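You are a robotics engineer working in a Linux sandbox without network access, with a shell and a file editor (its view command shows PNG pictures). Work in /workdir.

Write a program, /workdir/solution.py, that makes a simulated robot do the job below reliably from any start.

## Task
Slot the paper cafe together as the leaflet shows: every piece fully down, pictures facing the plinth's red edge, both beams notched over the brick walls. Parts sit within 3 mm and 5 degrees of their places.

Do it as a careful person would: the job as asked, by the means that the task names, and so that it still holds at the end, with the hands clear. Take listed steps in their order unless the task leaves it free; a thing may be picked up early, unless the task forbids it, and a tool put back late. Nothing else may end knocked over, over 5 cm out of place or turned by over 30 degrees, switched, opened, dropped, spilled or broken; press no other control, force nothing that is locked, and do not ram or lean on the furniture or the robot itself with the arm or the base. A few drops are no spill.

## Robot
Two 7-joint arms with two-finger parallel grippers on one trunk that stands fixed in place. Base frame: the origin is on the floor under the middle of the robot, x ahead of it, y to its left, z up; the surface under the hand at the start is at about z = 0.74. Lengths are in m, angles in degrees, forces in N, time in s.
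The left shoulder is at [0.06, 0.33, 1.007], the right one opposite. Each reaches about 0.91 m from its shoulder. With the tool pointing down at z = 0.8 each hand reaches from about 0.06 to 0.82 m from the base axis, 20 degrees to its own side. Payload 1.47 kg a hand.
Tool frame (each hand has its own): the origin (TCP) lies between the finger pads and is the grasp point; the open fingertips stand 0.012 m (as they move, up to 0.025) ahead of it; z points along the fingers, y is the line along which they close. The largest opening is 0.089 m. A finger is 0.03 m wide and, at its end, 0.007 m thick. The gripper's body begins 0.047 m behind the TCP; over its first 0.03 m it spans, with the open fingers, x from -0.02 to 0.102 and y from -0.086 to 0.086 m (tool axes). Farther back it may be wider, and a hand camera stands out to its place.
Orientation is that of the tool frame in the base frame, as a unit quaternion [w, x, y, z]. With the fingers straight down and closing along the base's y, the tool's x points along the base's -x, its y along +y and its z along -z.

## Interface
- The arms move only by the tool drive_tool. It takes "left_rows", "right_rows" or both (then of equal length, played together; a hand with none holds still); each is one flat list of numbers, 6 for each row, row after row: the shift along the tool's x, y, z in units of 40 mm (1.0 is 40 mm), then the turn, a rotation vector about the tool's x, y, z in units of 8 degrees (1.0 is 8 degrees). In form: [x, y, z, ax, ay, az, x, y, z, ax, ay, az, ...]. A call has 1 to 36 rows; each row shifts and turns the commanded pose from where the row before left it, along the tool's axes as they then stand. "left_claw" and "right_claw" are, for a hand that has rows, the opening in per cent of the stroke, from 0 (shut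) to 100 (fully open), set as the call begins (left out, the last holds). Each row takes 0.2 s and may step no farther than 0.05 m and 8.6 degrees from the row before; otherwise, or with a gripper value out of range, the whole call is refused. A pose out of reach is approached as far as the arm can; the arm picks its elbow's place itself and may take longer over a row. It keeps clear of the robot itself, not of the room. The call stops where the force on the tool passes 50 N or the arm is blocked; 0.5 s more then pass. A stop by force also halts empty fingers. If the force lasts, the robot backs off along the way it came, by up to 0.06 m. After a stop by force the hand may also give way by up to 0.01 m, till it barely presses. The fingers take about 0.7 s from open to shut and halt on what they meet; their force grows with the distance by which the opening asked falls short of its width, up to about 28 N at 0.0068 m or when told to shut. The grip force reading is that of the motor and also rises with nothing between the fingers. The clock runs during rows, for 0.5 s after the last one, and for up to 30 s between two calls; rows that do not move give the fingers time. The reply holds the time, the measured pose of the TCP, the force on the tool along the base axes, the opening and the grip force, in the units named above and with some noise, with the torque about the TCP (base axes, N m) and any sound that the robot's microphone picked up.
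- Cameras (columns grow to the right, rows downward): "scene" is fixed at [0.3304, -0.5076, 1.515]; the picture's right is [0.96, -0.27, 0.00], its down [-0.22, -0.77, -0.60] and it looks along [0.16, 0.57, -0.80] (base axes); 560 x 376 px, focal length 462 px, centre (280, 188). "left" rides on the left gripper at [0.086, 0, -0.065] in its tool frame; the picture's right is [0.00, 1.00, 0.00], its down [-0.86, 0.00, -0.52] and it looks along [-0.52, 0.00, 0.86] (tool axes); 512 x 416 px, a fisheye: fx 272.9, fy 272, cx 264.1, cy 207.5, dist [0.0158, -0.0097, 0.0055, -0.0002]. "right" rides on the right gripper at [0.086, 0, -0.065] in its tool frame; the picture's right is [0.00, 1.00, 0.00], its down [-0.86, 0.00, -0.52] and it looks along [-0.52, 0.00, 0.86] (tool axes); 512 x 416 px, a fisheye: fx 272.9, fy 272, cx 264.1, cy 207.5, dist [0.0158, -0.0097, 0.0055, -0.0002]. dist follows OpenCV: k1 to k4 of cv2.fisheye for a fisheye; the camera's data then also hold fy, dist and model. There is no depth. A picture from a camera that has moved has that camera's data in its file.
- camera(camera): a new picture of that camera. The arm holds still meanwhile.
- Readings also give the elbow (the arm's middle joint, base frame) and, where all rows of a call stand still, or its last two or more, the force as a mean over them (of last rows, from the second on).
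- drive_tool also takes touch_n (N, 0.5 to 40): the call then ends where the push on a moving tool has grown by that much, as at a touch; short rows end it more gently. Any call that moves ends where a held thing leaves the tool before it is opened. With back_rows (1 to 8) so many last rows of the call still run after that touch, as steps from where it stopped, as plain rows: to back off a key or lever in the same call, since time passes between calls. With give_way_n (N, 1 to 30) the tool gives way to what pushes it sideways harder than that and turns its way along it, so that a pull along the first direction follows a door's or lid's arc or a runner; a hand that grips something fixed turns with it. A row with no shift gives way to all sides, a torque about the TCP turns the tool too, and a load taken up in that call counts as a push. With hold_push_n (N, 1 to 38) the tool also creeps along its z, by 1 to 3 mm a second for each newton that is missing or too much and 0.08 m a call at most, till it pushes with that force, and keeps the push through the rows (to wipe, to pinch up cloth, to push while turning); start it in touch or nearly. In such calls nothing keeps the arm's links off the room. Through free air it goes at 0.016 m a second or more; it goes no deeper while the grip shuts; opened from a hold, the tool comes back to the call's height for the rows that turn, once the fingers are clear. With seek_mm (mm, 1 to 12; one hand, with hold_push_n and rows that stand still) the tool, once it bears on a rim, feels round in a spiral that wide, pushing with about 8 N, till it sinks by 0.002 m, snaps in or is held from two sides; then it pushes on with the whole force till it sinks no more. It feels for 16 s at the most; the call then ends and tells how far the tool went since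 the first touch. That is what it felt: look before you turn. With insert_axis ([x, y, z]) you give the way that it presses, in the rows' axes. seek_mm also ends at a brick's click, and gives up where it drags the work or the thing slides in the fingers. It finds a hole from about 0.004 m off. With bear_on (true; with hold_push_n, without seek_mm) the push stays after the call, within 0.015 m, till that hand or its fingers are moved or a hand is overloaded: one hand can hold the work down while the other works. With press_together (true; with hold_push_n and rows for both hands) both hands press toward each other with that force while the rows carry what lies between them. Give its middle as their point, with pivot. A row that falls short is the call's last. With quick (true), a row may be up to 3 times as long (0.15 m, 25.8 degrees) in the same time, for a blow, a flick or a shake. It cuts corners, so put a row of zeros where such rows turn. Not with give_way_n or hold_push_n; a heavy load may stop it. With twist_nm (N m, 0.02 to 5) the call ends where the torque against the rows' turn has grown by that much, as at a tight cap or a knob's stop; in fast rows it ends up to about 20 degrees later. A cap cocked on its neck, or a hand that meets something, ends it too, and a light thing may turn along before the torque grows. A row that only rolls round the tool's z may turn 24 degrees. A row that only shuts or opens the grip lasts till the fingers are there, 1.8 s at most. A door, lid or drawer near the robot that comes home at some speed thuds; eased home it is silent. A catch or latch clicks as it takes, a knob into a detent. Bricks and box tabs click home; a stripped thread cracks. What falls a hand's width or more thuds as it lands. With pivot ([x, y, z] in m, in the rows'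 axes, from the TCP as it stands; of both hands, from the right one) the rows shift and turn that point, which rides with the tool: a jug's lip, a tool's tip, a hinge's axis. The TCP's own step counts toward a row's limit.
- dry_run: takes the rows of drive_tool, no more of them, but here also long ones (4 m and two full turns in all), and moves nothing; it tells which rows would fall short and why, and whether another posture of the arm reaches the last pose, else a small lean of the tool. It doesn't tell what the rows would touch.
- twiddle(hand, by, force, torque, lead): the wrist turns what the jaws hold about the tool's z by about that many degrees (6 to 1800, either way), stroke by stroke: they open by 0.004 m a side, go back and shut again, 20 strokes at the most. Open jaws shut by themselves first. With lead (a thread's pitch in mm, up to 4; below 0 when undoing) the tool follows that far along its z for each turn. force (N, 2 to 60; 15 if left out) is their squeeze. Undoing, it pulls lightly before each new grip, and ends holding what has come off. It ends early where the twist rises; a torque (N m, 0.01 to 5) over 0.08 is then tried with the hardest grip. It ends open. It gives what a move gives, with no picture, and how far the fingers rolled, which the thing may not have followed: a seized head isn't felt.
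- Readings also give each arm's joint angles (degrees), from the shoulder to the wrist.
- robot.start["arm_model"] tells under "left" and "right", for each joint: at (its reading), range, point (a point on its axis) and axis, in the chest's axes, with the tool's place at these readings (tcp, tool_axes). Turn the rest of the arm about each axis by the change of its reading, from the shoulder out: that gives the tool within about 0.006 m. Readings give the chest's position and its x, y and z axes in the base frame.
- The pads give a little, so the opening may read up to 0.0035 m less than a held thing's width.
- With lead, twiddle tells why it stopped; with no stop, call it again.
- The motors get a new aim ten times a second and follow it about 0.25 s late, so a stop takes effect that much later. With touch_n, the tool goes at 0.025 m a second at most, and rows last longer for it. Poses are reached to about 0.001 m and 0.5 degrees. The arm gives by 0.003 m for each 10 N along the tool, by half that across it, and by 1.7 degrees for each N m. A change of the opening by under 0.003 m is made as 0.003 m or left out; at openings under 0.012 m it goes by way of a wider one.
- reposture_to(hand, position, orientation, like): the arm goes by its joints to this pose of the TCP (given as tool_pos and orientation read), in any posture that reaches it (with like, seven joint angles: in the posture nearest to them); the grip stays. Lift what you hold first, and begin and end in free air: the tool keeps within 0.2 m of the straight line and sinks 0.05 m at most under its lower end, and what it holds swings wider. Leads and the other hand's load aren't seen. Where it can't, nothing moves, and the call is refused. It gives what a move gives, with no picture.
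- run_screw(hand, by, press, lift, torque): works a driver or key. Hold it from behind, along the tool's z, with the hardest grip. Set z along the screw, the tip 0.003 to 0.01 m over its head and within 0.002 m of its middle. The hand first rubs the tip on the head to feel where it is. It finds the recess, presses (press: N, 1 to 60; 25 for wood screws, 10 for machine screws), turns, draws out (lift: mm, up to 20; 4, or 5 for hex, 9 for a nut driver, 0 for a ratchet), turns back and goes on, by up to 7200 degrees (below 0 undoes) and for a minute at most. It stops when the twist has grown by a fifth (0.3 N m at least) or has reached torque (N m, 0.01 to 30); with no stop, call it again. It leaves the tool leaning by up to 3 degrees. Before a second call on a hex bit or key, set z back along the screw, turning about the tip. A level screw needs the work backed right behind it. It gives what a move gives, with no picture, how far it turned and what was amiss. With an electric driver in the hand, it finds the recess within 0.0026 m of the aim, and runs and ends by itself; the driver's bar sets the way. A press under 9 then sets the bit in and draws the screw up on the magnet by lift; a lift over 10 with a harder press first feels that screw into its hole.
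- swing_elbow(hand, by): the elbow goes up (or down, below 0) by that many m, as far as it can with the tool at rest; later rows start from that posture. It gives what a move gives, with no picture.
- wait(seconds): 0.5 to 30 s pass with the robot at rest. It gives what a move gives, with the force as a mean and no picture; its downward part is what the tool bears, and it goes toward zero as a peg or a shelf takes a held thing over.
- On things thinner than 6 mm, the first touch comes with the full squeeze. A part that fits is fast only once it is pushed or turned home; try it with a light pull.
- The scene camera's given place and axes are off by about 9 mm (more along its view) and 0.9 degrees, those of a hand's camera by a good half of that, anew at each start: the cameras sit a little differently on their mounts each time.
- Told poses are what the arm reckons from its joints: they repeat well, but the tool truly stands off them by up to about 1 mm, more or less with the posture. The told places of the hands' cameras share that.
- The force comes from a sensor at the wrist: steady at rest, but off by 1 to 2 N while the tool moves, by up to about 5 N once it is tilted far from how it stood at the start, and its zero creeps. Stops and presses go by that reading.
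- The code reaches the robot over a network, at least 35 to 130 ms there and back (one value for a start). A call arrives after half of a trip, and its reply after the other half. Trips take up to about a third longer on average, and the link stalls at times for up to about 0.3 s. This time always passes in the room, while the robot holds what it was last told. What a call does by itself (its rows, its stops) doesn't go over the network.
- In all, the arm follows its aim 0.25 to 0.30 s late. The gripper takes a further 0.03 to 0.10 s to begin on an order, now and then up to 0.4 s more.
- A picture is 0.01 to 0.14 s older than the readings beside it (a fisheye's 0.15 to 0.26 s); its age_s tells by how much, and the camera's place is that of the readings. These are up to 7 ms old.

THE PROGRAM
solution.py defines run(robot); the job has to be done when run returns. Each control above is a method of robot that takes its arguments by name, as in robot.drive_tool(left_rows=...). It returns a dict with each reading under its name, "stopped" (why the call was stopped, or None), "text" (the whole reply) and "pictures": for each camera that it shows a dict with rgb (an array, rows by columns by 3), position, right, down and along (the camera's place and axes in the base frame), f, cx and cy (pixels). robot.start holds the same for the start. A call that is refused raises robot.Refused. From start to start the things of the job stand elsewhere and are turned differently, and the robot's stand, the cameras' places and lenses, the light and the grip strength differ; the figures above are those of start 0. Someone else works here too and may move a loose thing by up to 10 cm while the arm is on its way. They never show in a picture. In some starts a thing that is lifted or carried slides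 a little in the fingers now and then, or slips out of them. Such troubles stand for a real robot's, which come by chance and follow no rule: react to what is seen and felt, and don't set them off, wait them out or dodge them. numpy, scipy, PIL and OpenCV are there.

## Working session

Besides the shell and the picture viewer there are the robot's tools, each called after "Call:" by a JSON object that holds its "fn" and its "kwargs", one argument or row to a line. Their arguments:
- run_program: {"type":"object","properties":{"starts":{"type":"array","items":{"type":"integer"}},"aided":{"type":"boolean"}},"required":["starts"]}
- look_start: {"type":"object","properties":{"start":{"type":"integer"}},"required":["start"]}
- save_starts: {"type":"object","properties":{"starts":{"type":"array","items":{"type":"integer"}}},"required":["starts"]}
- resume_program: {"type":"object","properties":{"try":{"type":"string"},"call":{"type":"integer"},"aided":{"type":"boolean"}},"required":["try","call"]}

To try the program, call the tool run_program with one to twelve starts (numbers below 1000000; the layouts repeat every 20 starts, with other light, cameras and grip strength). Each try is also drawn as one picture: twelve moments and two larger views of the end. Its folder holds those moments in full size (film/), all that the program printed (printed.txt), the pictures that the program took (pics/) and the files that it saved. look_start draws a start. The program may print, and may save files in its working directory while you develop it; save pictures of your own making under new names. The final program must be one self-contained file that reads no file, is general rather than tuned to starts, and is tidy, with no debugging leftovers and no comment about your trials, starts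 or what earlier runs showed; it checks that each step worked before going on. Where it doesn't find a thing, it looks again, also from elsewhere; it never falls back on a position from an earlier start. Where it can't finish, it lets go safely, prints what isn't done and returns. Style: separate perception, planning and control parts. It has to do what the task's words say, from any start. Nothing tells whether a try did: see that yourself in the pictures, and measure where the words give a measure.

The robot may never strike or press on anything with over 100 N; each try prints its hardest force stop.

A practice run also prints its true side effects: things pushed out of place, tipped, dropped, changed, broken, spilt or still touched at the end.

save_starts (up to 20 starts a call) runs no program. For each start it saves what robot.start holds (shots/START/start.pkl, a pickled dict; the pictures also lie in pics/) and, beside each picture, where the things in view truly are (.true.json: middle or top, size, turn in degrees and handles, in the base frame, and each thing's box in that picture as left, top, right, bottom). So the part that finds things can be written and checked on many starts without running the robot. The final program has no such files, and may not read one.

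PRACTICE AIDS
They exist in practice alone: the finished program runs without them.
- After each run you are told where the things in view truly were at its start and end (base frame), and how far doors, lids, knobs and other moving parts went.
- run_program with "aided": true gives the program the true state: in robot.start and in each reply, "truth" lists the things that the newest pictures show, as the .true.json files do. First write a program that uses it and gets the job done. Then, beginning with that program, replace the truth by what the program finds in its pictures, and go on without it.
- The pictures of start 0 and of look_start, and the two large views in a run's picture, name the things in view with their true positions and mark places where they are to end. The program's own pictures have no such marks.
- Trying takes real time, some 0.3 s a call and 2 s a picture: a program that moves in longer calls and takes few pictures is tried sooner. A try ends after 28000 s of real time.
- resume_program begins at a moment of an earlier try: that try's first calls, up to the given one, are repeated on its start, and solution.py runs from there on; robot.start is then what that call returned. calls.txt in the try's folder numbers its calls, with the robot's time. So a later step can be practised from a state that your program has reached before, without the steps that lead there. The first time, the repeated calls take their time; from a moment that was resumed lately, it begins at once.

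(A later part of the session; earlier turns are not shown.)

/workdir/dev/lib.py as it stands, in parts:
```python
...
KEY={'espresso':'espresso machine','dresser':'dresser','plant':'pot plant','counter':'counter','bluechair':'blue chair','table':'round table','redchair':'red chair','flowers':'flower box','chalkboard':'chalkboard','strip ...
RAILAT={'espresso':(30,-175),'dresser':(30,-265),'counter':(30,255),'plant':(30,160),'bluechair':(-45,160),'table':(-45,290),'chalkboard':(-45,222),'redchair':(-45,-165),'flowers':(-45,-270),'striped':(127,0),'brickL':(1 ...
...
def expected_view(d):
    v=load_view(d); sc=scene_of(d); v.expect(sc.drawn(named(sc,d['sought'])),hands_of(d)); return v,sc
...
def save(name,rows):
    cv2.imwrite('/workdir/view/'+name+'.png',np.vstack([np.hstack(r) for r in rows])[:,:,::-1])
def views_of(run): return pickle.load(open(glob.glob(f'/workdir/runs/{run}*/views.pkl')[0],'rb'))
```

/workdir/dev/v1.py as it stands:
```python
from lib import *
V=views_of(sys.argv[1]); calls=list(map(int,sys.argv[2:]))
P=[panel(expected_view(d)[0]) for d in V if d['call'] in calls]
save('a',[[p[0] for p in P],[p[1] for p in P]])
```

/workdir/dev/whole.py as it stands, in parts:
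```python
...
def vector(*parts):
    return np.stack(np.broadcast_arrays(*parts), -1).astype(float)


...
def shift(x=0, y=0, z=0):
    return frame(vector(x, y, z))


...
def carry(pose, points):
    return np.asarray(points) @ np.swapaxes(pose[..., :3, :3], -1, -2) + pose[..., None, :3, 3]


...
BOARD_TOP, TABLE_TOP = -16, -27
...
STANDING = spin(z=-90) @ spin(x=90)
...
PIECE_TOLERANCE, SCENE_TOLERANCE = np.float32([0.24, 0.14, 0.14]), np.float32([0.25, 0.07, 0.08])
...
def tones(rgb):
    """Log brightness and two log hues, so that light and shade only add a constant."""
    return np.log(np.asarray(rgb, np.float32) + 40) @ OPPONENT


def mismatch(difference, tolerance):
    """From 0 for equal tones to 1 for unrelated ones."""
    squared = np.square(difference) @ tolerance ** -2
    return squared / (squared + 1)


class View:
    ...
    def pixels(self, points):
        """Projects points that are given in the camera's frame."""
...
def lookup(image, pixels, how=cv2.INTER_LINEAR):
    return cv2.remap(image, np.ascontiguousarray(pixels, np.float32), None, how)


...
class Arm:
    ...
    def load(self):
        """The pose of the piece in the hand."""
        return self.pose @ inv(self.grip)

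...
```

View /workdir/view/a.png

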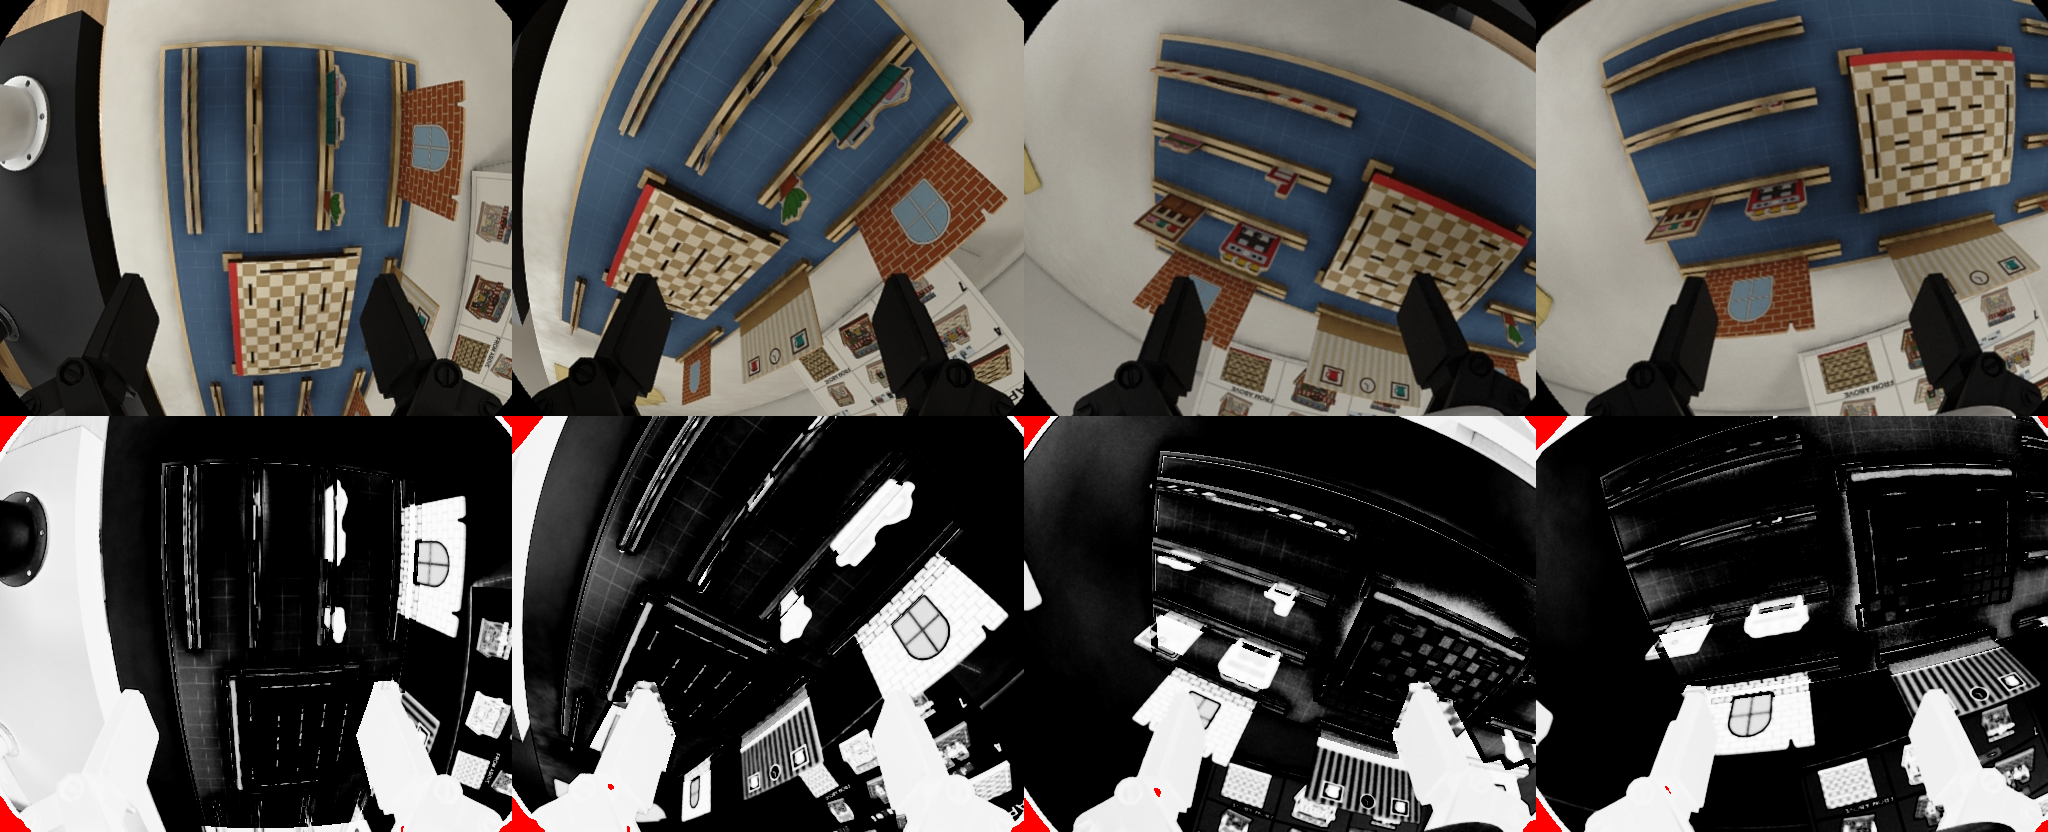

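```bash
cd /workdir && sed -n 150,330p runs/013_start0/printed.txt | cut -c1-230 | grep -v "view .* plinth" | head -130
```

```text
 585.8 #353      anywhere S([126.4 187.4  92.8 -73.6 -57.2  80. ] gain 0.02 match 0.14 cover 0.10)
 620.5 #367      anywhere S([131.  -53.6  60.5 -83.8 -70.4  63.2] gain 0.00 match 0.05 cover 0.01)
 649.4 #380      anywhere S([-196.2  -97.7   48.2   95.2  -72.3   33.2] gain 0.00 match 0.12 cover 0.00)
bunting beam: the right camera finds no place to look from
 671.3 #391    > search  awning beam
 693.8 #406      anywhere S([-215.9 -122.4   60.7  -67.7  -80.9  -13.1] gain 0.00 match 0.00 cover 0.00)
 715.8 #418      anywhere S([-184.6 -109.7   16.6   54.1  -63.2  -35. ] gain 0.00 match 0.03 cover 0.00)
 741.8 #431      anywhere S([138.2 -23.6  84.3  87.8 -73.2 -76.7] gain 0.02 match 0.05 cover 0.45)
 763.3 #445      anywhere S([-178.8 -137.6   29.   -34.   -48.6   46.7] gain 0.00 match 0.02 cover 0.00)
 789.6 #460      anywhere S([-251.8  376.4  -16.3   -9.1   -5.    28.4] gain 0.00 match 0.01 cover 0.00)
 825.7 #475      anywhere S([ 122.3 -325.6   84.6   49.6   75.1   49.3] gain 0.00 match 0.01 cover 0.00)
 857.7 #489      anywhere S([127.8 190.7  56.3 -94.1 -65.6  87.2] gain -0.00 match -0.00 cover 0.00)
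awning beam: it is nowhere to be seen
 857.7 #489    = espresso machine centre [  30.1 -175.1   20. ] yaw -90.0 tilt 0.1  TRUE [  30. -175.   20.] yaw -90.0 tilt 0
 857.7 #489    = dresser centre [  30.  -265.    23.5] yaw -90.0 tilt 0.0  TRUE [  30. -265.   23.] yaw -90.0 tilt 0
 857.7 #489    = pot plant centre [ 30.  160.1  16.5] yaw -90.0 tilt 0.0  TRUE [ 30. 160.  16.] yaw -90.0 tilt 0
 857.7 #489    = counter centre [ 30.2 255.4  13.5] yaw -90.0 tilt 0.4  TRUE [ 30. 255.  14.] yaw -90.0 tilt 0
 857.7 #489    = blue chair centre [132.7 -37.8  86.6] yaw -176.7 tilt 88.1  TRUE [-45. 160.  11.] yaw -90.0 tilt 0
 857.7 #489    = round table centre [-44.7 289.1   9.7] yaw -89.2 tilt 0.9  TRUE [-45. 290.   9.] yaw -90.0 tilt 0
 857.7 #489    = red chair centre [135.1  40.1  88.4] yaw -15.2 tilt 79.5  TRUE [ -45. -165.   11.] yaw -90.0 tilt 0
 857.7 #489    = flower box centre [  32.8 -265.8   41.8] yaw -90.0 tilt 7.0  TRUE [ -45. -270.    4.] yaw -90.0 tilt 0
 857.7 #489    = chalkboard centre [-108.9 -225.5   12.3] yaw 155.5 tilt 100.1  TRUE [-45. 222.   8.] yaw -90.0 tilt 0
 857.7 #489    = striped wall centre [126.9   0.1  40. ] yaw -90.0 tilt 0.1  TRUE [127.   0.  40.] yaw -90.0 tilt 0
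 857.7 #489    = left brick wall centre [120.  222.3  40. ] yaw 90.0 tilt 0.0  TRUE [120. 222.  40.] yaw -90.0 tilt 0 | [ 120. -222.   40.] yaw -90.0 tilt 0
 857.7 #489    = right brick wall centre [ 120.1 -222.3   40. ] yaw -90.0 tilt 0.1  TRUE [120. 222.  40.] yaw -90.0 tilt 0 | [ 120. -222.   40.] yaw -90.0 tilt 0
 857.7 #489  > fetch  espresso machine
 857.7 #489    > choose_grasp  espresso machine
 857.7 #489    < choose_grasp (right, G([-0.  58.6  0.  90.   0.  -0. ] gap 18 w 3 bite 37 pitch 0)) cpu 0.6
 868.3 #494    near S([  30.  -174.9  -16.    69.4  -69.4  -69.2] gain 0.51 match 0.44 cover 1.15)
 868.3 #494    = espresso machine centre [  30.  -174.9   20. ] yaw -90.0 tilt 0.0  TRUE [  30. -175.   20.] yaw -90.0 tilt 0
 868.3 #494    > choose_grasp  espresso machine
 868.3 #494    < choose_grasp (right, G([-0.  58.6  0.  90.   0.  -0. ] gap 18 w 3 bite 37 pitch 0)) cpu 0.1
 881.3 #498    . right stop: - F [-0.5 -0.1  0.2] gap 17.6  
 882.9 #499    . right stop: - F [-0.1 -0.2  0.1] gap 3.2  
 884.6 #500  > place  right
 888.3 #502    > measure_grip  right
 891.2 #506      near S([ 36.6  35.   32.2  68.8 -69.3 -68.6] gain 0.07 match 0.15 cover 0.46)
 891.2 #506      = espresso machine centre [36.6 35.5 68.2] yaw -89.7 tilt 0.7  TRUE [36. 35. 68.] yaw -90.0 tilt 0
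 891.2 #506      grip [-0.3 59.8 -0.1 90.  -0.5 -0.5]
 892.6 #507    > insert right
 896.0 #508      . right stop: stopped in row 14 (right hand): the force on the tool changed by as mu F [-0.7 -0.2  0.3] gap 3.2 [-0.1  8.4 -0.   0.1 -0.3 -0.1] 
 898.3 #509      . right stop: - F [-1.4 -1.6  5.7] gap 3.2 [-0.4  0.4 -0.1  0.1  0.1  0.1] 
 898.3 #509    < insert True cpu 0.0
 898.3 #509    > let_go  right
 903.7 #514      near S([ 36.   36.2 -12.5  65.9 -64.8 -72.4] gain 0.17 match 0.23 cover 0.71)
 903.7 #514      check S([ 36.   36.2 -12.5  65.9 -64.8 -72.4] gain 0.17 match 0.23 cover 0.71)
 903.7 #514      = espresso machine centre [39.4 35.7 23.3] yaw -90.0 tilt 5.5  TRUE [36. 37. 25.] yaw -90.0 tilt 0
 905.9 #517      near S([ 36.1  36.5 -11.6  68.6 -68.4 -69.8] gain 0.35 match 0.23 cover 1.52)
 905.9 #517      check S([ 36.1  36.5 -11.6  68.6 -68.4 -69.8] gain 0.35 match 0.23 cover 1.52)
 905.9 #517      = espresso machine centre [36.7 36.4 24.3] yaw -90.0 tilt 1.1  TRUE [36. 37. 25.] yaw -90.0 tilt 0
 905.9 #517  > fetch  dresser
 905.9 #517    > choose_grasp  dresser
dresser: no hand can get at it
 905.9 #517  > search  dresser
 905.9 #518    dry: right hand would fall short: row 2 (row 2: joint 1 at its end (1 is at the shoulder); short by 0.041 m and 0.0 degrees; another posture of the arm reaches the last pose)
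 905.9 #519    dry: right hand would fall short: row 3 (row 3: joint 1 at its end (1 is at the shoulder); short by 0.041 m and 0.0 degrees; another posture of the arm reaches the last pose)
 905.9 #520    dry: right hand would fall short: row 2 (row 2: joint 1 at its end (1 is at the shoulder); short by 0.055 m and 0.0 degrees; another posture of the arm reaches the last pose)
 905.9 #521    dry: right hand would fall short: row 3 (row 3: joint 1 at its end (1 is at the shoulder); short by 0.045 m and 1.0 degrees; another posture of the arm reaches the last pose)
 905.9 #522    dry: right hand would fall short: row 2, 3 (row 2: joint 1 at its end (1 is at the shoulder); short by 0.069 m and 1.0 degrees; another posture of the arm reaches the last pose)
dresser: the right arm finds no free way
 905.9 #522  > search  dresser
 905.9 #523    dry: right hand would fall short: row 2 (row 2: joint 1 at its end (1 is at the shoulder); short by 0.041 m and 0.0 degrees; another posture of the arm reaches the last pose)
 905.9 #524    dry: right hand would fall short: row 3 (row 3: joint 1 at its end (1 is at the shoulder); short by 0.041 m and 0.0 degrees; another posture of the arm reaches the last pose)
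 905.9 #525    dry: right hand would fall short: row 2 (row 2: joint 1 at its end (1 is at the shoulder); short by 0.055 m and 0.0 degrees; another posture of the arm reaches the last pose)
 905.9 #526    dry: right hand would fall short: row 3 (row 3: joint 1 at its end (1 is at the shoulder); short by 0.045 m and 1.0 degrees; another posture of the arm reaches the last pose)
 905.9 #527    dry: right hand would fall short: row 2, 3 (row 2: joint 1 at its end (1 is at the shoulder); short by 0.069 m and 1.0 degrees; another posture of the arm reaches the last pose)
dresser: the right arm finds no free way
 905.9 #527  > search  dresser
 905.9 #528    dry: right hand would fall short: row 2 (row 2: joint 1 at its end (1 is at the shoulder); short by 0.041 m and 0.0 degrees; another posture of the arm reaches the last pose)
 905.9 #529    dry: right hand would fall short: row 3 (row 3: joint 1 at its end (1 is at the shoulder); short by 0.041 m and 0.0 degrees; another posture of the arm reaches the last pose)
 905.9 #530    dry: right hand would fall short: row 2 (row 2: joint 1 at its end (1 is at the shoulder); short by 0.055 m and 0.0 degrees; another posture of the arm reaches the last pose)
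 905.9 #531    dry: right hand would fall short: row 3 (row 3: joint 1 at its end (1 is at the shoulder); short by 0.045 m and 1.0 degrees; another posture of the arm reaches the last pose)
 905.9 #532    dry: right hand would fall short: row 2, 3 (row 2: joint 1 at its end (1 is at the shoulder); short by 0.069 m and 1.0 degrees; another posture of the arm reaches the last pose)
dresser: the right arm finds no free way
 905.9 #532  > search  dresser
 905.9 #533    dry: right hand would fall short: row 2 (row 2: joint 1 at its end (1 is at the shoulder); short by 0.041 m and 0.0 degrees; another posture of the arm reaches the last pose)
 905.9 #534    dry: right hand would fall short: row 3 (row 3: joint 1 at its end (1 is at the shoulder); short by 0.041 m and 0.0 degrees; another posture of the arm reaches the last pose)
 905.9 #535    dry: right hand would fall short: row 2 (row 2: joint 1 at its end (1 is at the shoulder); short by 0.055 m and 0.0 degrees; another posture of the arm reaches the last pose)
 905.9 #536    dry: right hand would fall short: row 3 (row 3: joint 1 at its end (1 is at the shoulder); short by 0.045 m and 1.0 degrees; another posture of the arm reaches the last pose)
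 905.9 #537    dry: right hand would fall short: row 2, 3 (row 2: joint 1 at its end (1 is at the shoulder); short by 0.069 m and 1.0 degrees; another posture of the arm reaches the last pose)
dresser: the right arm finds no free way
 905.9 #537  > search  dresser
 905.9 #538    dry: right hand would fall short: row 2 (row 2: joint 1 at its end (1 is at the shoulder); short by 0.041 m and 0.0 degrees; another posture of the arm reaches the last pose)
 905.9 #539    dry: right hand would fall short: row 3 (row 3: joint 1 at its end (1 is at the shoulder); short by 0.041 m and 0.0 degrees; another posture of the arm reaches the last pose)
 905.9 #540    dry: right hand would fall short: row 2 (row 2: joint 1 at its end (1 is at the shoulder); short by 0.055 m and 0.0 degrees; another posture of the arm reaches the last pose)
 905.9 #541    dry: right hand would fall short: row 3 (row 3: joint 1 at its end (1 is at the shoulder); short by 0.045 m and 1.0 degrees; another posture of the arm reaches the last pose)
 905.9 #542    dry: right hand would fall short: row 2, 3 (row 2: joint 1 at its end (1 is at the shoulder); short by 0.069 m and 1.0 degrees; another posture of the arm reaches the last pose)
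dresser: the right arm finds no free way
 905.9 #542  > search  dresser
 905.9 #543    dry: right hand would fall short: row 2 (row 2: joint 1 at its end (1 is at the shoulder); short by 0.041 m and 0.0 degrees; another posture of the arm reaches the last pose)
 905.9 #544    dry: right hand would fall short: row 3 (row 3: joint 1 at its end (1 is at the shoulder); short by 0.041 m and 0.0 degrees; another posture of the arm reaches the last pose)
 905.9 #545    dry: right hand would fall short: row 2 (row 2: joint 1 at its end (1 is at the shoulder); short by 0.055 m and 0.0 degrees; another posture of the arm reaches the last pose)
 905.9 #546    dry: right hand would fall short: row 3 (row 3: joint 1 at its end (1 is at the shoulder); short by 0.045 m and 1.0 degrees; another posture of the arm reaches the last pose)
 905.9 #547    dry: right hand would fall short: row 2, 3 (row 2: joint 1 at its end (1 is at the shoulder); short by 0.069 m and 1.0 degrees; another posture of the arm reaches the last pose)
dresser: the right arm finds no free way
 905.9 #547  > search  dresser
 905.9 #548    dry: right hand would fall short: row 2 (row 2: joint 1 at its end (1 is at the shoulder); short by 0.041 m and 0.0 degrees; another posture of the arm reaches the last pose)
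 905.9 #549    dry: right hand would fall short: row 3 (row 3: joint 1 at its end (1 is at the shoulder); short by 0.041 m and 0.0 degrees; another posture of the arm reaches the last pose)
 905.9 #550    dry: right hand would fall short: row 2 (row 2: joint 1 at its end (1 is at the shoulder); short by 0.055 m and 0.0 degrees; another posture of the arm reaches the last pose)
 905.9 #551    dry: right hand would fall short: row 3 (row 3: joint 1 at its end (1 is at the shoulder); short by 0.045 m and 1.0 degrees; another posture of the arm reaches the last pose)
 905.9 #552    dry: right hand would fall short: row 2, 3 (row 2: joint 1 at its end (1 is at the shoulder); short by 0.069 m and 1.0 degrees; another posture of the arm reaches the last pose)
dresser: the right arm finds no free way
 905.9 #552  > search  dresser
 905.9 #553    dry: right hand would fall short: row 2 (row 2: joint 1 at its end (1 is at the shoulder); short by 0.041 m and 0.0 degrees; another posture of the arm reaches the last pose)
 905.9 #554    dry: right hand would fall short: row 3 (row 3: joint 1 at its end (1 is at the shoulder); short by 0.041 m and 0.0 degrees; another posture of the arm reaches the last pose)
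 905.9 #555    dry: right hand would fall short: row 2 (row 2: joint 1 at its end (1 is at the shoulder); short by 0.055 m and 0.0 degrees; another posture of the arm reaches the last pose)
 905.9 #556    dry: right hand would fall short: row 3 (row 3: joint 1 at its end (1 is at the shoulder); short by 0.045 m and 1.0 degrees; another posture of the arm reaches the last pose)
 905.9 #557    dry: right hand would fall short: row 2, 3 (row 2: joint 1 at its end (1 is at the shoulder); short by 0.069 m and 1.0 degrees; another posture of the arm reaches the last pose)
dresser: the right arm finds no free way
 905.9 #557  > search  dresser
 905.9 #558    dry: right hand would fall short: row 2 (row 2: joint 1 at its end (1 is at the shoulder); short by 0.041 m and 0.0 degrees; another posture of the arm reaches the last pose)
 905.9 #559    dry: right hand would fall short: row 3 (row 3: joint 1 at its end (1 is at the shoulder); short by 0.041 m and 0.0 degrees; another posture of the arm reaches the last pose)
 905.9 #560    dry: right hand would fall short: row 2 (row 2: joint 1 at its end (1 is at the shoulder); short by 0.055 m and 0.0 degrees; another posture of the arm reaches the last pose)
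 905.9 #561    dry: right hand would fall short: row 3 (row 3: joint 1 at its end (1 is at the shoulder); short by 0.045 m and 1.0 degrees; another posture of the arm reaches the last pose)
 905.9 #562    dry: right hand would fall short: row 2, 3 (row 2: joint 1 at its end (1 is at the shoulder); short by 0.069 m and 1.0 degrees; another posture of the arm reaches the last pose)
dresser: the right arm finds no free way
 905.9 #562  > search  dresser
 905.9 #563    dry: right hand would fall short: row 2 (row 2: joint 1 at its end (1 is at the shoulder); short by 0.041 m and 0.0 degrees; another posture of the arm reaches the last pose)
 905.9 #564    dry: right hand would fall short: row 3 (row 3: joint 1 at its end (1 is at the shoulder); short by 0.041 m and 0.0 degrees; another posture of the arm reaches the last pose)
 905.9 #565    dry: right hand would fall short: row 2 (row 2: joint 1 at its end (1 is at the shoulder); short by 0.055 m and 0.0 degrees; another posture of the arm reaches the last pose)
 905.9 #566    dry: right hand would fall short: row 3 (row 3: joint 1 at its end (1 is at the shoulder); short by 0.045 m and 1.0 degrees; another posture of the arm reaches the last pose)
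 905.9 #567    dry: right hand would fall short: row 2, 3 (row 2: joint 1 at its end (1 is at the shoulder); short by 0.069 m and 1.0 degrees; another posture of the arm reaches the last pose)
dresser: the right arm finds no free way
 905.9 #567  > search  dresser
 905.9 #568    dry: right hand would fall short: row 2 (row 2: joint 1 at its end (1 is at the shoulder); short by 0.041 m and 0.0 degrees; another posture of the arm reaches the last pose)
 905.9 #569    dry: right hand would fall short: row 3 (row 3: joint 1 at its end (1 is at the shoulder); short by 0.041 m and 0.0 degrees; another posture of the arm reaches the last pose)
 905.9 #570    dry: right hand would fall short: row 2 (row 2: joint 1 at its end (1 is at the shoulder); short by 0.055 m and 0.0 degrees; another posture of the arm reaches the last pose)
 905.9 #571    dry: right hand would fall short: row 3 (row 3: joint 1 at its end (1 is at the shoulder); short by 0.045 m and 1.0 degrees; another posture of the arm reaches the last pose)
 905.9 #572    dry: right hand would fall short: row 2, 3 (row 2: joint 1 at its end (1 is at the shoulder); short by 0.069 m and 1.0 degrees; another posture of the arm reaches the last pose)
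dresser: the right arm finds no free way
```

```bash
cd /workdir/dev && python v1.py 013 494 506 514 517
```

```text
(no output)
```

View /workdir/view/a.png

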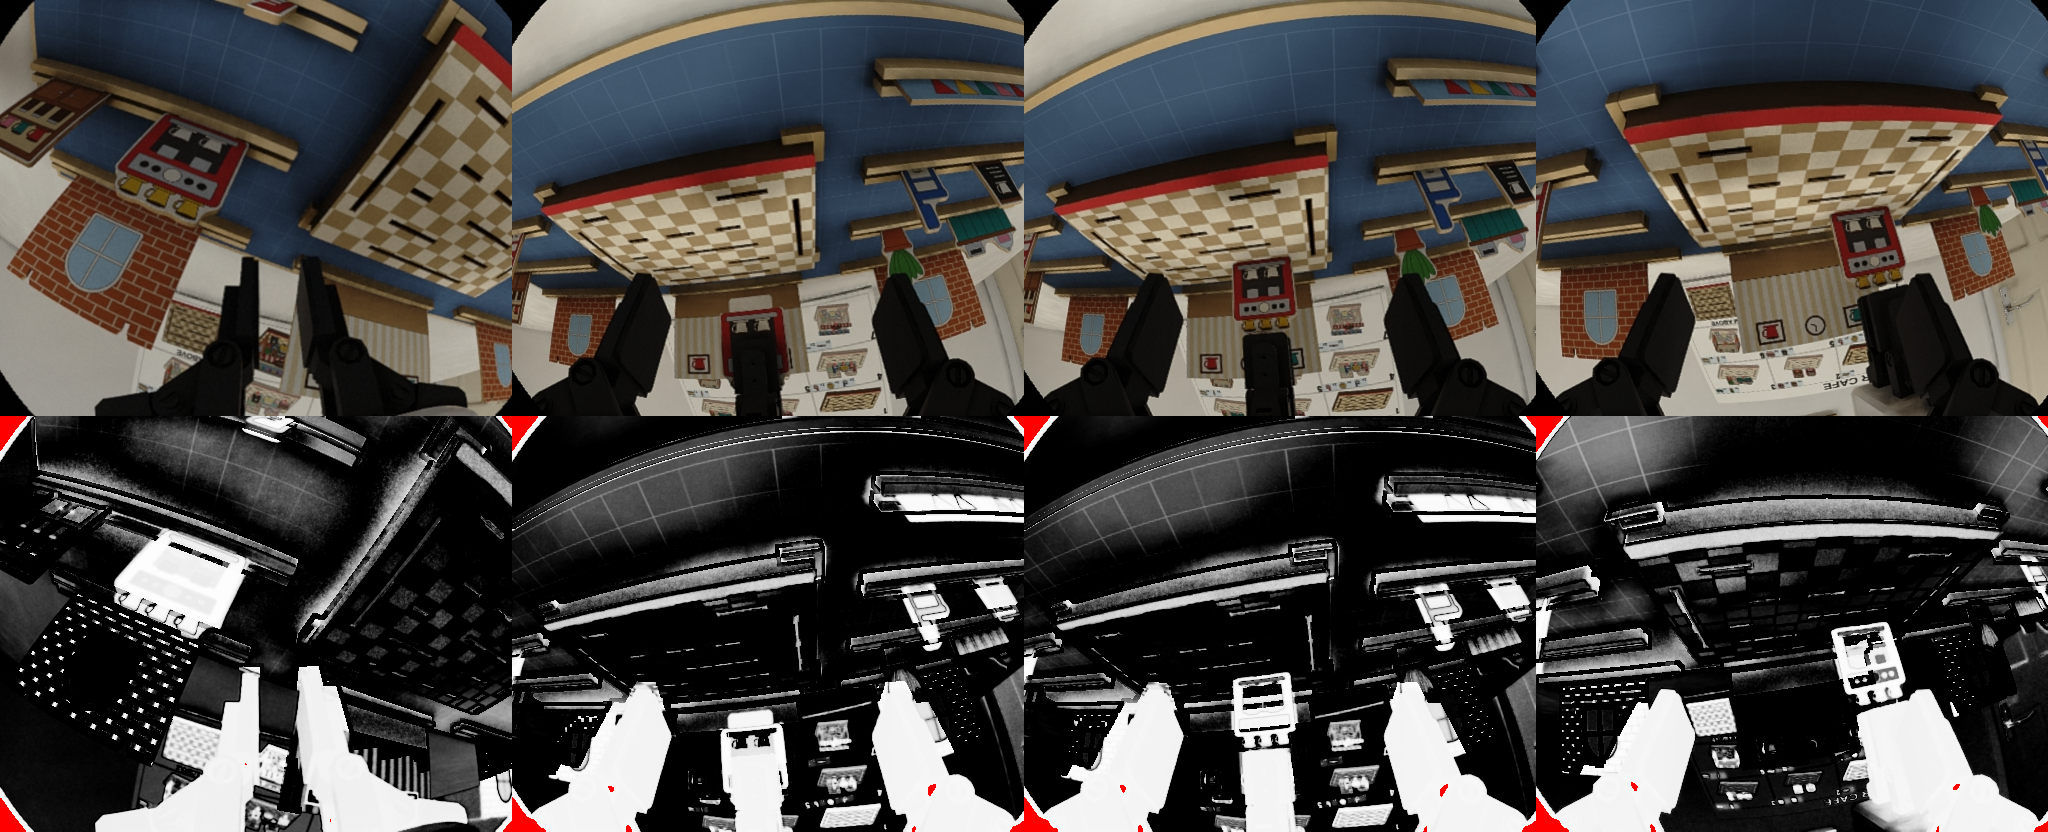

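```bash
cd /workdir/dev && cat >> lib.py <<'EOF'
def true_rail(p):
    key={v:k for k,v in KEY.items()}[p.name]; x,y=RAILAT[key]; return shift(x,y,BOARD_TOP)@STANDING
def unwarp(v,art,pose,k=4,pad=4):
    xs=np.arange(-art.width/2-pad,art.width/2+pad,1/k); ys=np.arange(art.height+pad,-pad,-1/k)
    z=1.5*np.sign((inv(pose)@v.pose)[2,3])
    P=vector(*np.meshgrid(xs,ys),z); uv=v.pixels(carry(inv(v.pose)@pose,P))
    return np.uint8(lookup(v.rgb,uv))
def drawing(art,k=4,pad=4):
    xs=np.arange(-art.width/2-pad,art.width/2+pad,1/k); ys=np.arange(art.height+pad,-pad,-1/k)
    uv=vector(*np.meshgrid((xs+art.width/2)*art.SCALE,ys*art.SCALE))
    return lookup(art.picture*art.mask[...,None],uv)
def fit_h(rows):
    W=max(sum(i.shape[1] for i in r) for r in rows); out=[]
    for r in rows:
        H=max(i.shape[0] for i in r); row=np.hstack([np.pad(i,((0,H-i.shape[0]),(0,0),(0,0))) for i in r]); out.append([np.pad(row,((0,0),(0,W-row.shape[1]),(0,0)))])
    return out
EOF
cat > v2.py <<'EOF'
from lib import *
V={d['call']:d for d in views_of('013')}
row=[];row2=[]
for c,pose in ((494,shift(30,-175,-16)@STANDING),(506,shift(36,35,32)@STANDING),(514,shift(36,36.5,-11.5)@STANDING),(517,shift(36,36.5,-11.5)@STANDING)):
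    v,sc=expected_view(V[c]); art=sc.pieces[0].art
    row.append(unwarp(v,art,pose,5))
    sw=art.fine
    spots=carry(inv(v.pose)@pose@shift(z=1.5),sw.points); px=v.pixels(spots)[None]
    vis=(lookup(v.depth,px,cv2.INTER_NEAREST)>norm(spots,axis=-1)-1.5)[0]
    seen=lookup(v.tones[0],px)[0][vis]; exp=tones(sw.colours[1])[vis]
    d=seen-exp
    print(c,'mean diff',d.mean(0),'sd',d.std(0),'slope',[np.polyfit(exp[:,i],seen[:,i],1)[0].round(2) for i in range(3)],'corr',[np.corrcoef(exp[:,i],seen[:,i])[0,1].round(2) for i in range(3)],'mis',mismatch(d-d.mean(0),PIECE_TOLERANCE).mean(),'nov',lookup(v.novelty,px)[0][vis].mean())
row.append(drawing(art,5))
save('a',fit_h([row]))
EOF
python v2.py
```

```text
494 mean diff [-0.17 -0.03 -0.03] sd [0.17 0.12 0.09] slope [np.float64(0.77), np.float64(0.78), np.float64(0.75)] corr [np.float64(0.83), np.float64(0.9), np.float64(0.88)] mis 0.41187185 nov 0.84868634
506 mean diff [-0.33  0.01  0.06] sd [0.21 0.15 0.08] slope [np.float64(0.77), np.float64(0.67), np.float64(0.62)] corr [np.float64(0.78), np.float64(0.84), np.float64(0.8)] mis 0.4656288 nov 0.5711476
514 mean diff [-0.35  0.04  0.06] sd [0.18 0.11 0.09] slope [np.float64(0.68), np.float64(0.76), np.float64(0.66)] corr [np.float64(0.8), np.float64(0.9), np.float64(0.88)] mis 0.4338648 nov 0.6197289
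517 mean diff [-0.27  0.03  0.05] sd [0.18 0.11 0.09] slope [np.float64(0.78), np.float64(0.79), np.float64(0.69)] corr [np.float64(0.82), np.float64(0.92), np.float64(0.89)] mis 0.39976567 nov 0.63222474
```

View /workdir/view/a.png

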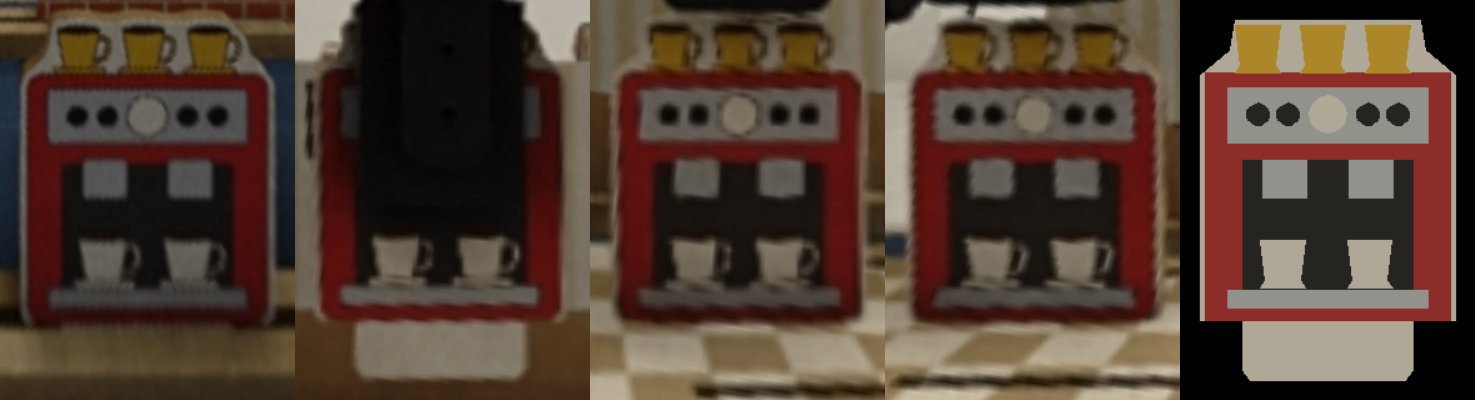

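```bash
cd /workdir && python - <<'EOF'
import pickle, numpy as np
s=pickle.load(open('shots/0/start.pkl','rb'))
for side in ('left','right'):
    m=s['arm_model'][side]; print(side, type(m), m.keys() if isinstance(m,dict) else '')
    for k,v in m.items():
        if isinstance(v,list) and isinstance(v[0],dict):
            for j in v: print('  ',j)
        else: print('  ',k,v)
EOF
grep -o "joint [0-9] at its end\|another posture[^)]*\|(row [0-9]*: [a-z ]*" runs/013_start0/printed.txt | sed 's/row [0-9]*//' | sort | uniq -c; grep "dry:" runs/013_start0/printed.txt | head -24 | cut -c1-200
```

```text
left <class 'dict'> dict_keys(['at', 'range', 'point', 'axis', 'slides', 'tcp', 'tool_axes'])
   at [-63.78, -41.95, 37.78, 124.96, 24.17, 90.38, 146.34]
   range [[-175.0, 175.0], [-116.0, 118.0], [-175.0, 175.0], [-3.0, 181.0], [-175.0, 175.0], [-95.0, 178.0], [-175.0, 175.0]]
   point [[0.06, 0.33, 0.0], [0.06, 0.33, 0.0], [-0.0266, 0.1543, 0.2179], [0.0159, 0.1678, 0.2456], [0.3183, 0.3308, 0.3187], [0.3183, 0.3308, 0.3187], [0.3816, 0.3729, 0.2217]]
   axis [[0.0, 0.0, -1.0], [-0.8971, 0.4419, 0.0], [0.2954, 0.5997, -0.7437], [-0.5077, 0.758, 0.4095], [-0.8325, -0.5539, -0.0069], [-0.554, 0.8326, 0.0001], [-0.0002, -0.0003, 1.0]]
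   slides [False, False, False, False, False, False, False]
   tcp [0.3816, 0.373, 0.0719]
   tool_axes [[-1.0, 0.0004, -0.0002], [0.0004, 1.0, 0.0003], [0.0002, 0.0003, -1.0]]
right <class 'dict'> dict_keys(['at', 'range', 'point', 'axis', 'slides', 'tcp', 'tool_axes'])
   at [26.18, 5.38, 11.66, 90.46, -1.09, 84.24, -142.11]
   range [[-175.0, 175.0], [-116.0, 118.0], [-175.0, 175.0], [-3.0, 181.0], [-175.0, 175.0], [-95.0, 178.0], [-175.0, 175.0]]
   point [[0.06, -0.33, 0.0], [0.06, -0.33, 0.0], [0.0847, -0.3179, 0.2917], [0.1259, -0.2858, 0.2869], [0.4018, -0.0728, 0.3298], [0.4018, -0.0728, 0.3298], [0.4618, -0.0261, 0.2328]]
   axis [[0.0, 0.0, 1.0], [-0.4412, 0.8974, 0.0], [0.0842, 0.0414, 0.9956], [-0.6127, 0.7901, 0.019], [0.7851, 0.6113, -0.0999], [-0.6143, 0.7891, 0.0], [0.0003, 0.0003, -1.0]]
   slides [False, False, False, False, False, False, False]
   tcp [0.4619, -0.0261, 0.083]
   tool_axes [[-1.0, -0.0002, -0.0003], [-0.0002, 1.0, 0.0003], [0.0003, 0.0003, -1.0]]
    855 (: joint 
    855 another posture of the arm reaches the last pose
 905.9 #518    dry: right hand would fall short: row 2 (row 2: joint 1 at its end (1 is at the shoulder); short by 0.041 m and 0.0 degrees; another posture of the arm reaches the last pose)
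 905.9 #519    dry: right hand would fall short: row 3 (row 3: joint 1 at its end (1 is at the shoulder); short by 0.041 m and 0.0 degrees; another posture of the arm reaches the last pose)
 905.9 #520    dry: right hand would fall short: row 2 (row 2: joint 1 at its end (1 is at the shoulder); short by 0.055 m and 0.0 degrees; another posture of the arm reaches the last pose)
 905.9 #521    dry: right hand would fall short: row 3 (row 3: joint 1 at its end (1 is at the shoulder); short by 0.045 m and 1.0 degrees; another posture of the arm reaches the last pose)
 905.9 #522    dry: right hand would fall short: row 2, 3 (row 2: joint 1 at its end (1 is at the shoulder); short by 0.069 m and 1.0 degrees; another posture of the arm reaches the last pose)
 905.9 #523    dry: right hand would fall short: row 2 (row 2: joint 1 at its end (1 is at the shoulder); short by 0.041 m and 0.0 degrees; another posture of the arm reaches the last pose)
 905.9 #524    dry: right hand would fall short: row 3 (row 3: joint 1 at its end (1 is at the shoulder); short by 0.041 m and 0.0 degrees; another posture of the arm reaches the last pose)
 905.9 #525    dry: right hand would fall short: row 2 (row 2: joint 1 at its end (1 is at the shoulder); short by 0.055 m and 0.0 degrees; another posture of the arm reaches the last pose)
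 905.9 #526    dry: right hand would fall short: row 3 (row 3: joint 1 at its end (1 is at the shoulder); short by 0.045 m and 1.0 degrees; another posture of the arm reaches the last pose)
 905.9 #527    dry: right hand would fall short: row 2, 3 (row 2: joint 1 at its end (1 is at the shoulder); short by 0.069 m and 1.0 degrees; another posture of the arm reaches the last pose)
 905.9 #528    dry: right hand would fall short: row 2 (row 2: joint 1 at its end (1 is at the shoulder); short by 0.041 m and 0.0 degrees; another posture of the arm reaches the last pose)
 905.9 #529    dry: right hand would fall short: row 3 (row 3: joint 1 at its end (1 is at the shoulder); short by 0.041 m and 0.0 degrees; another posture of the arm reaches the last pose)
 905.9 #530    dry: right hand would fall short: row 2 (row 2: joint 1 at its end (1 is at the shoulder); short by 0.055 m and 0.0 degrees; another posture of the arm reaches the last pose)
 905.9 #531    dry: right hand would fall short: row 3 (row 3: joint 1 at its end (1 is at the shoulder); short by 0.045 m and 1.0 degrees; another posture of the arm reaches the last pose)
 905.9 #532    dry: right hand would fall short: row 2, 3 (row 2: joint 1 at its end (1 is at the shoulder); short by 0.069 m and 1.0 degrees; another posture of the arm reaches the last pose)
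 905.9 #533    dry: right hand would fall short: row 2 (row 2: joint 1 at its end (1 is at the shoulder); short by 0.041 m and 0.0 degrees; another posture of the arm reaches the last pose)
 905.9 #534    dry: right hand would fall short: row 3 (row 3: joint 1 at its end (1 is at the shoulder); short by 0.041 m and 0.0 degrees; another posture of the arm reaches the last pose)
 905.9 #535    dry: right hand would fall short: row 2 (row 2: joint 1 at its end (1 is at the shoulder); short by 0.055 m and 0.0 degrees; another posture of the arm reaches the last pose)
 905.9 #536    dry: right hand would fall short: row 3 (row 3: joint 1 at its end (1 is at the shoulder); short by 0.045 m and 1.0 degrees; another posture of the arm reaches the last pose)
 905.9 #537    dry: right hand would fall short: row 2, 3 (row 2: joint 1 at its end (1 is at the shoulder); short by 0.069 m and 1.0 degrees; another posture of the arm reaches the last pose)
 905.9 #538    dry: right hand would fall short: row 2 (row 2: joint 1 at its end (1 is at the shoulder); short by 0.041 m and 0.0 degrees; another posture of the arm reaches the last pose)
 905.9 #539    dry: right hand would fall short: row 3 (row 3: joint 1 at its end (1 is at the shoulder); short by 0.041 m and 0.0 degrees; another posture of the arm reaches the last pose)
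 905.9 #540    dry: right hand would fall short: row 2 (row 2: joint 1 at its end (1 is at the shoulder); short by 0.055 m and 0.0 degrees; another posture of the arm reaches the last pose)
 905.9 #541    dry: right hand would fall short: row 3 (row 3: joint 1 at its end (1 is at the shoulder); short by 0.045 m and 1.0 degrees; another posture of the arm reaches the last pose)
```

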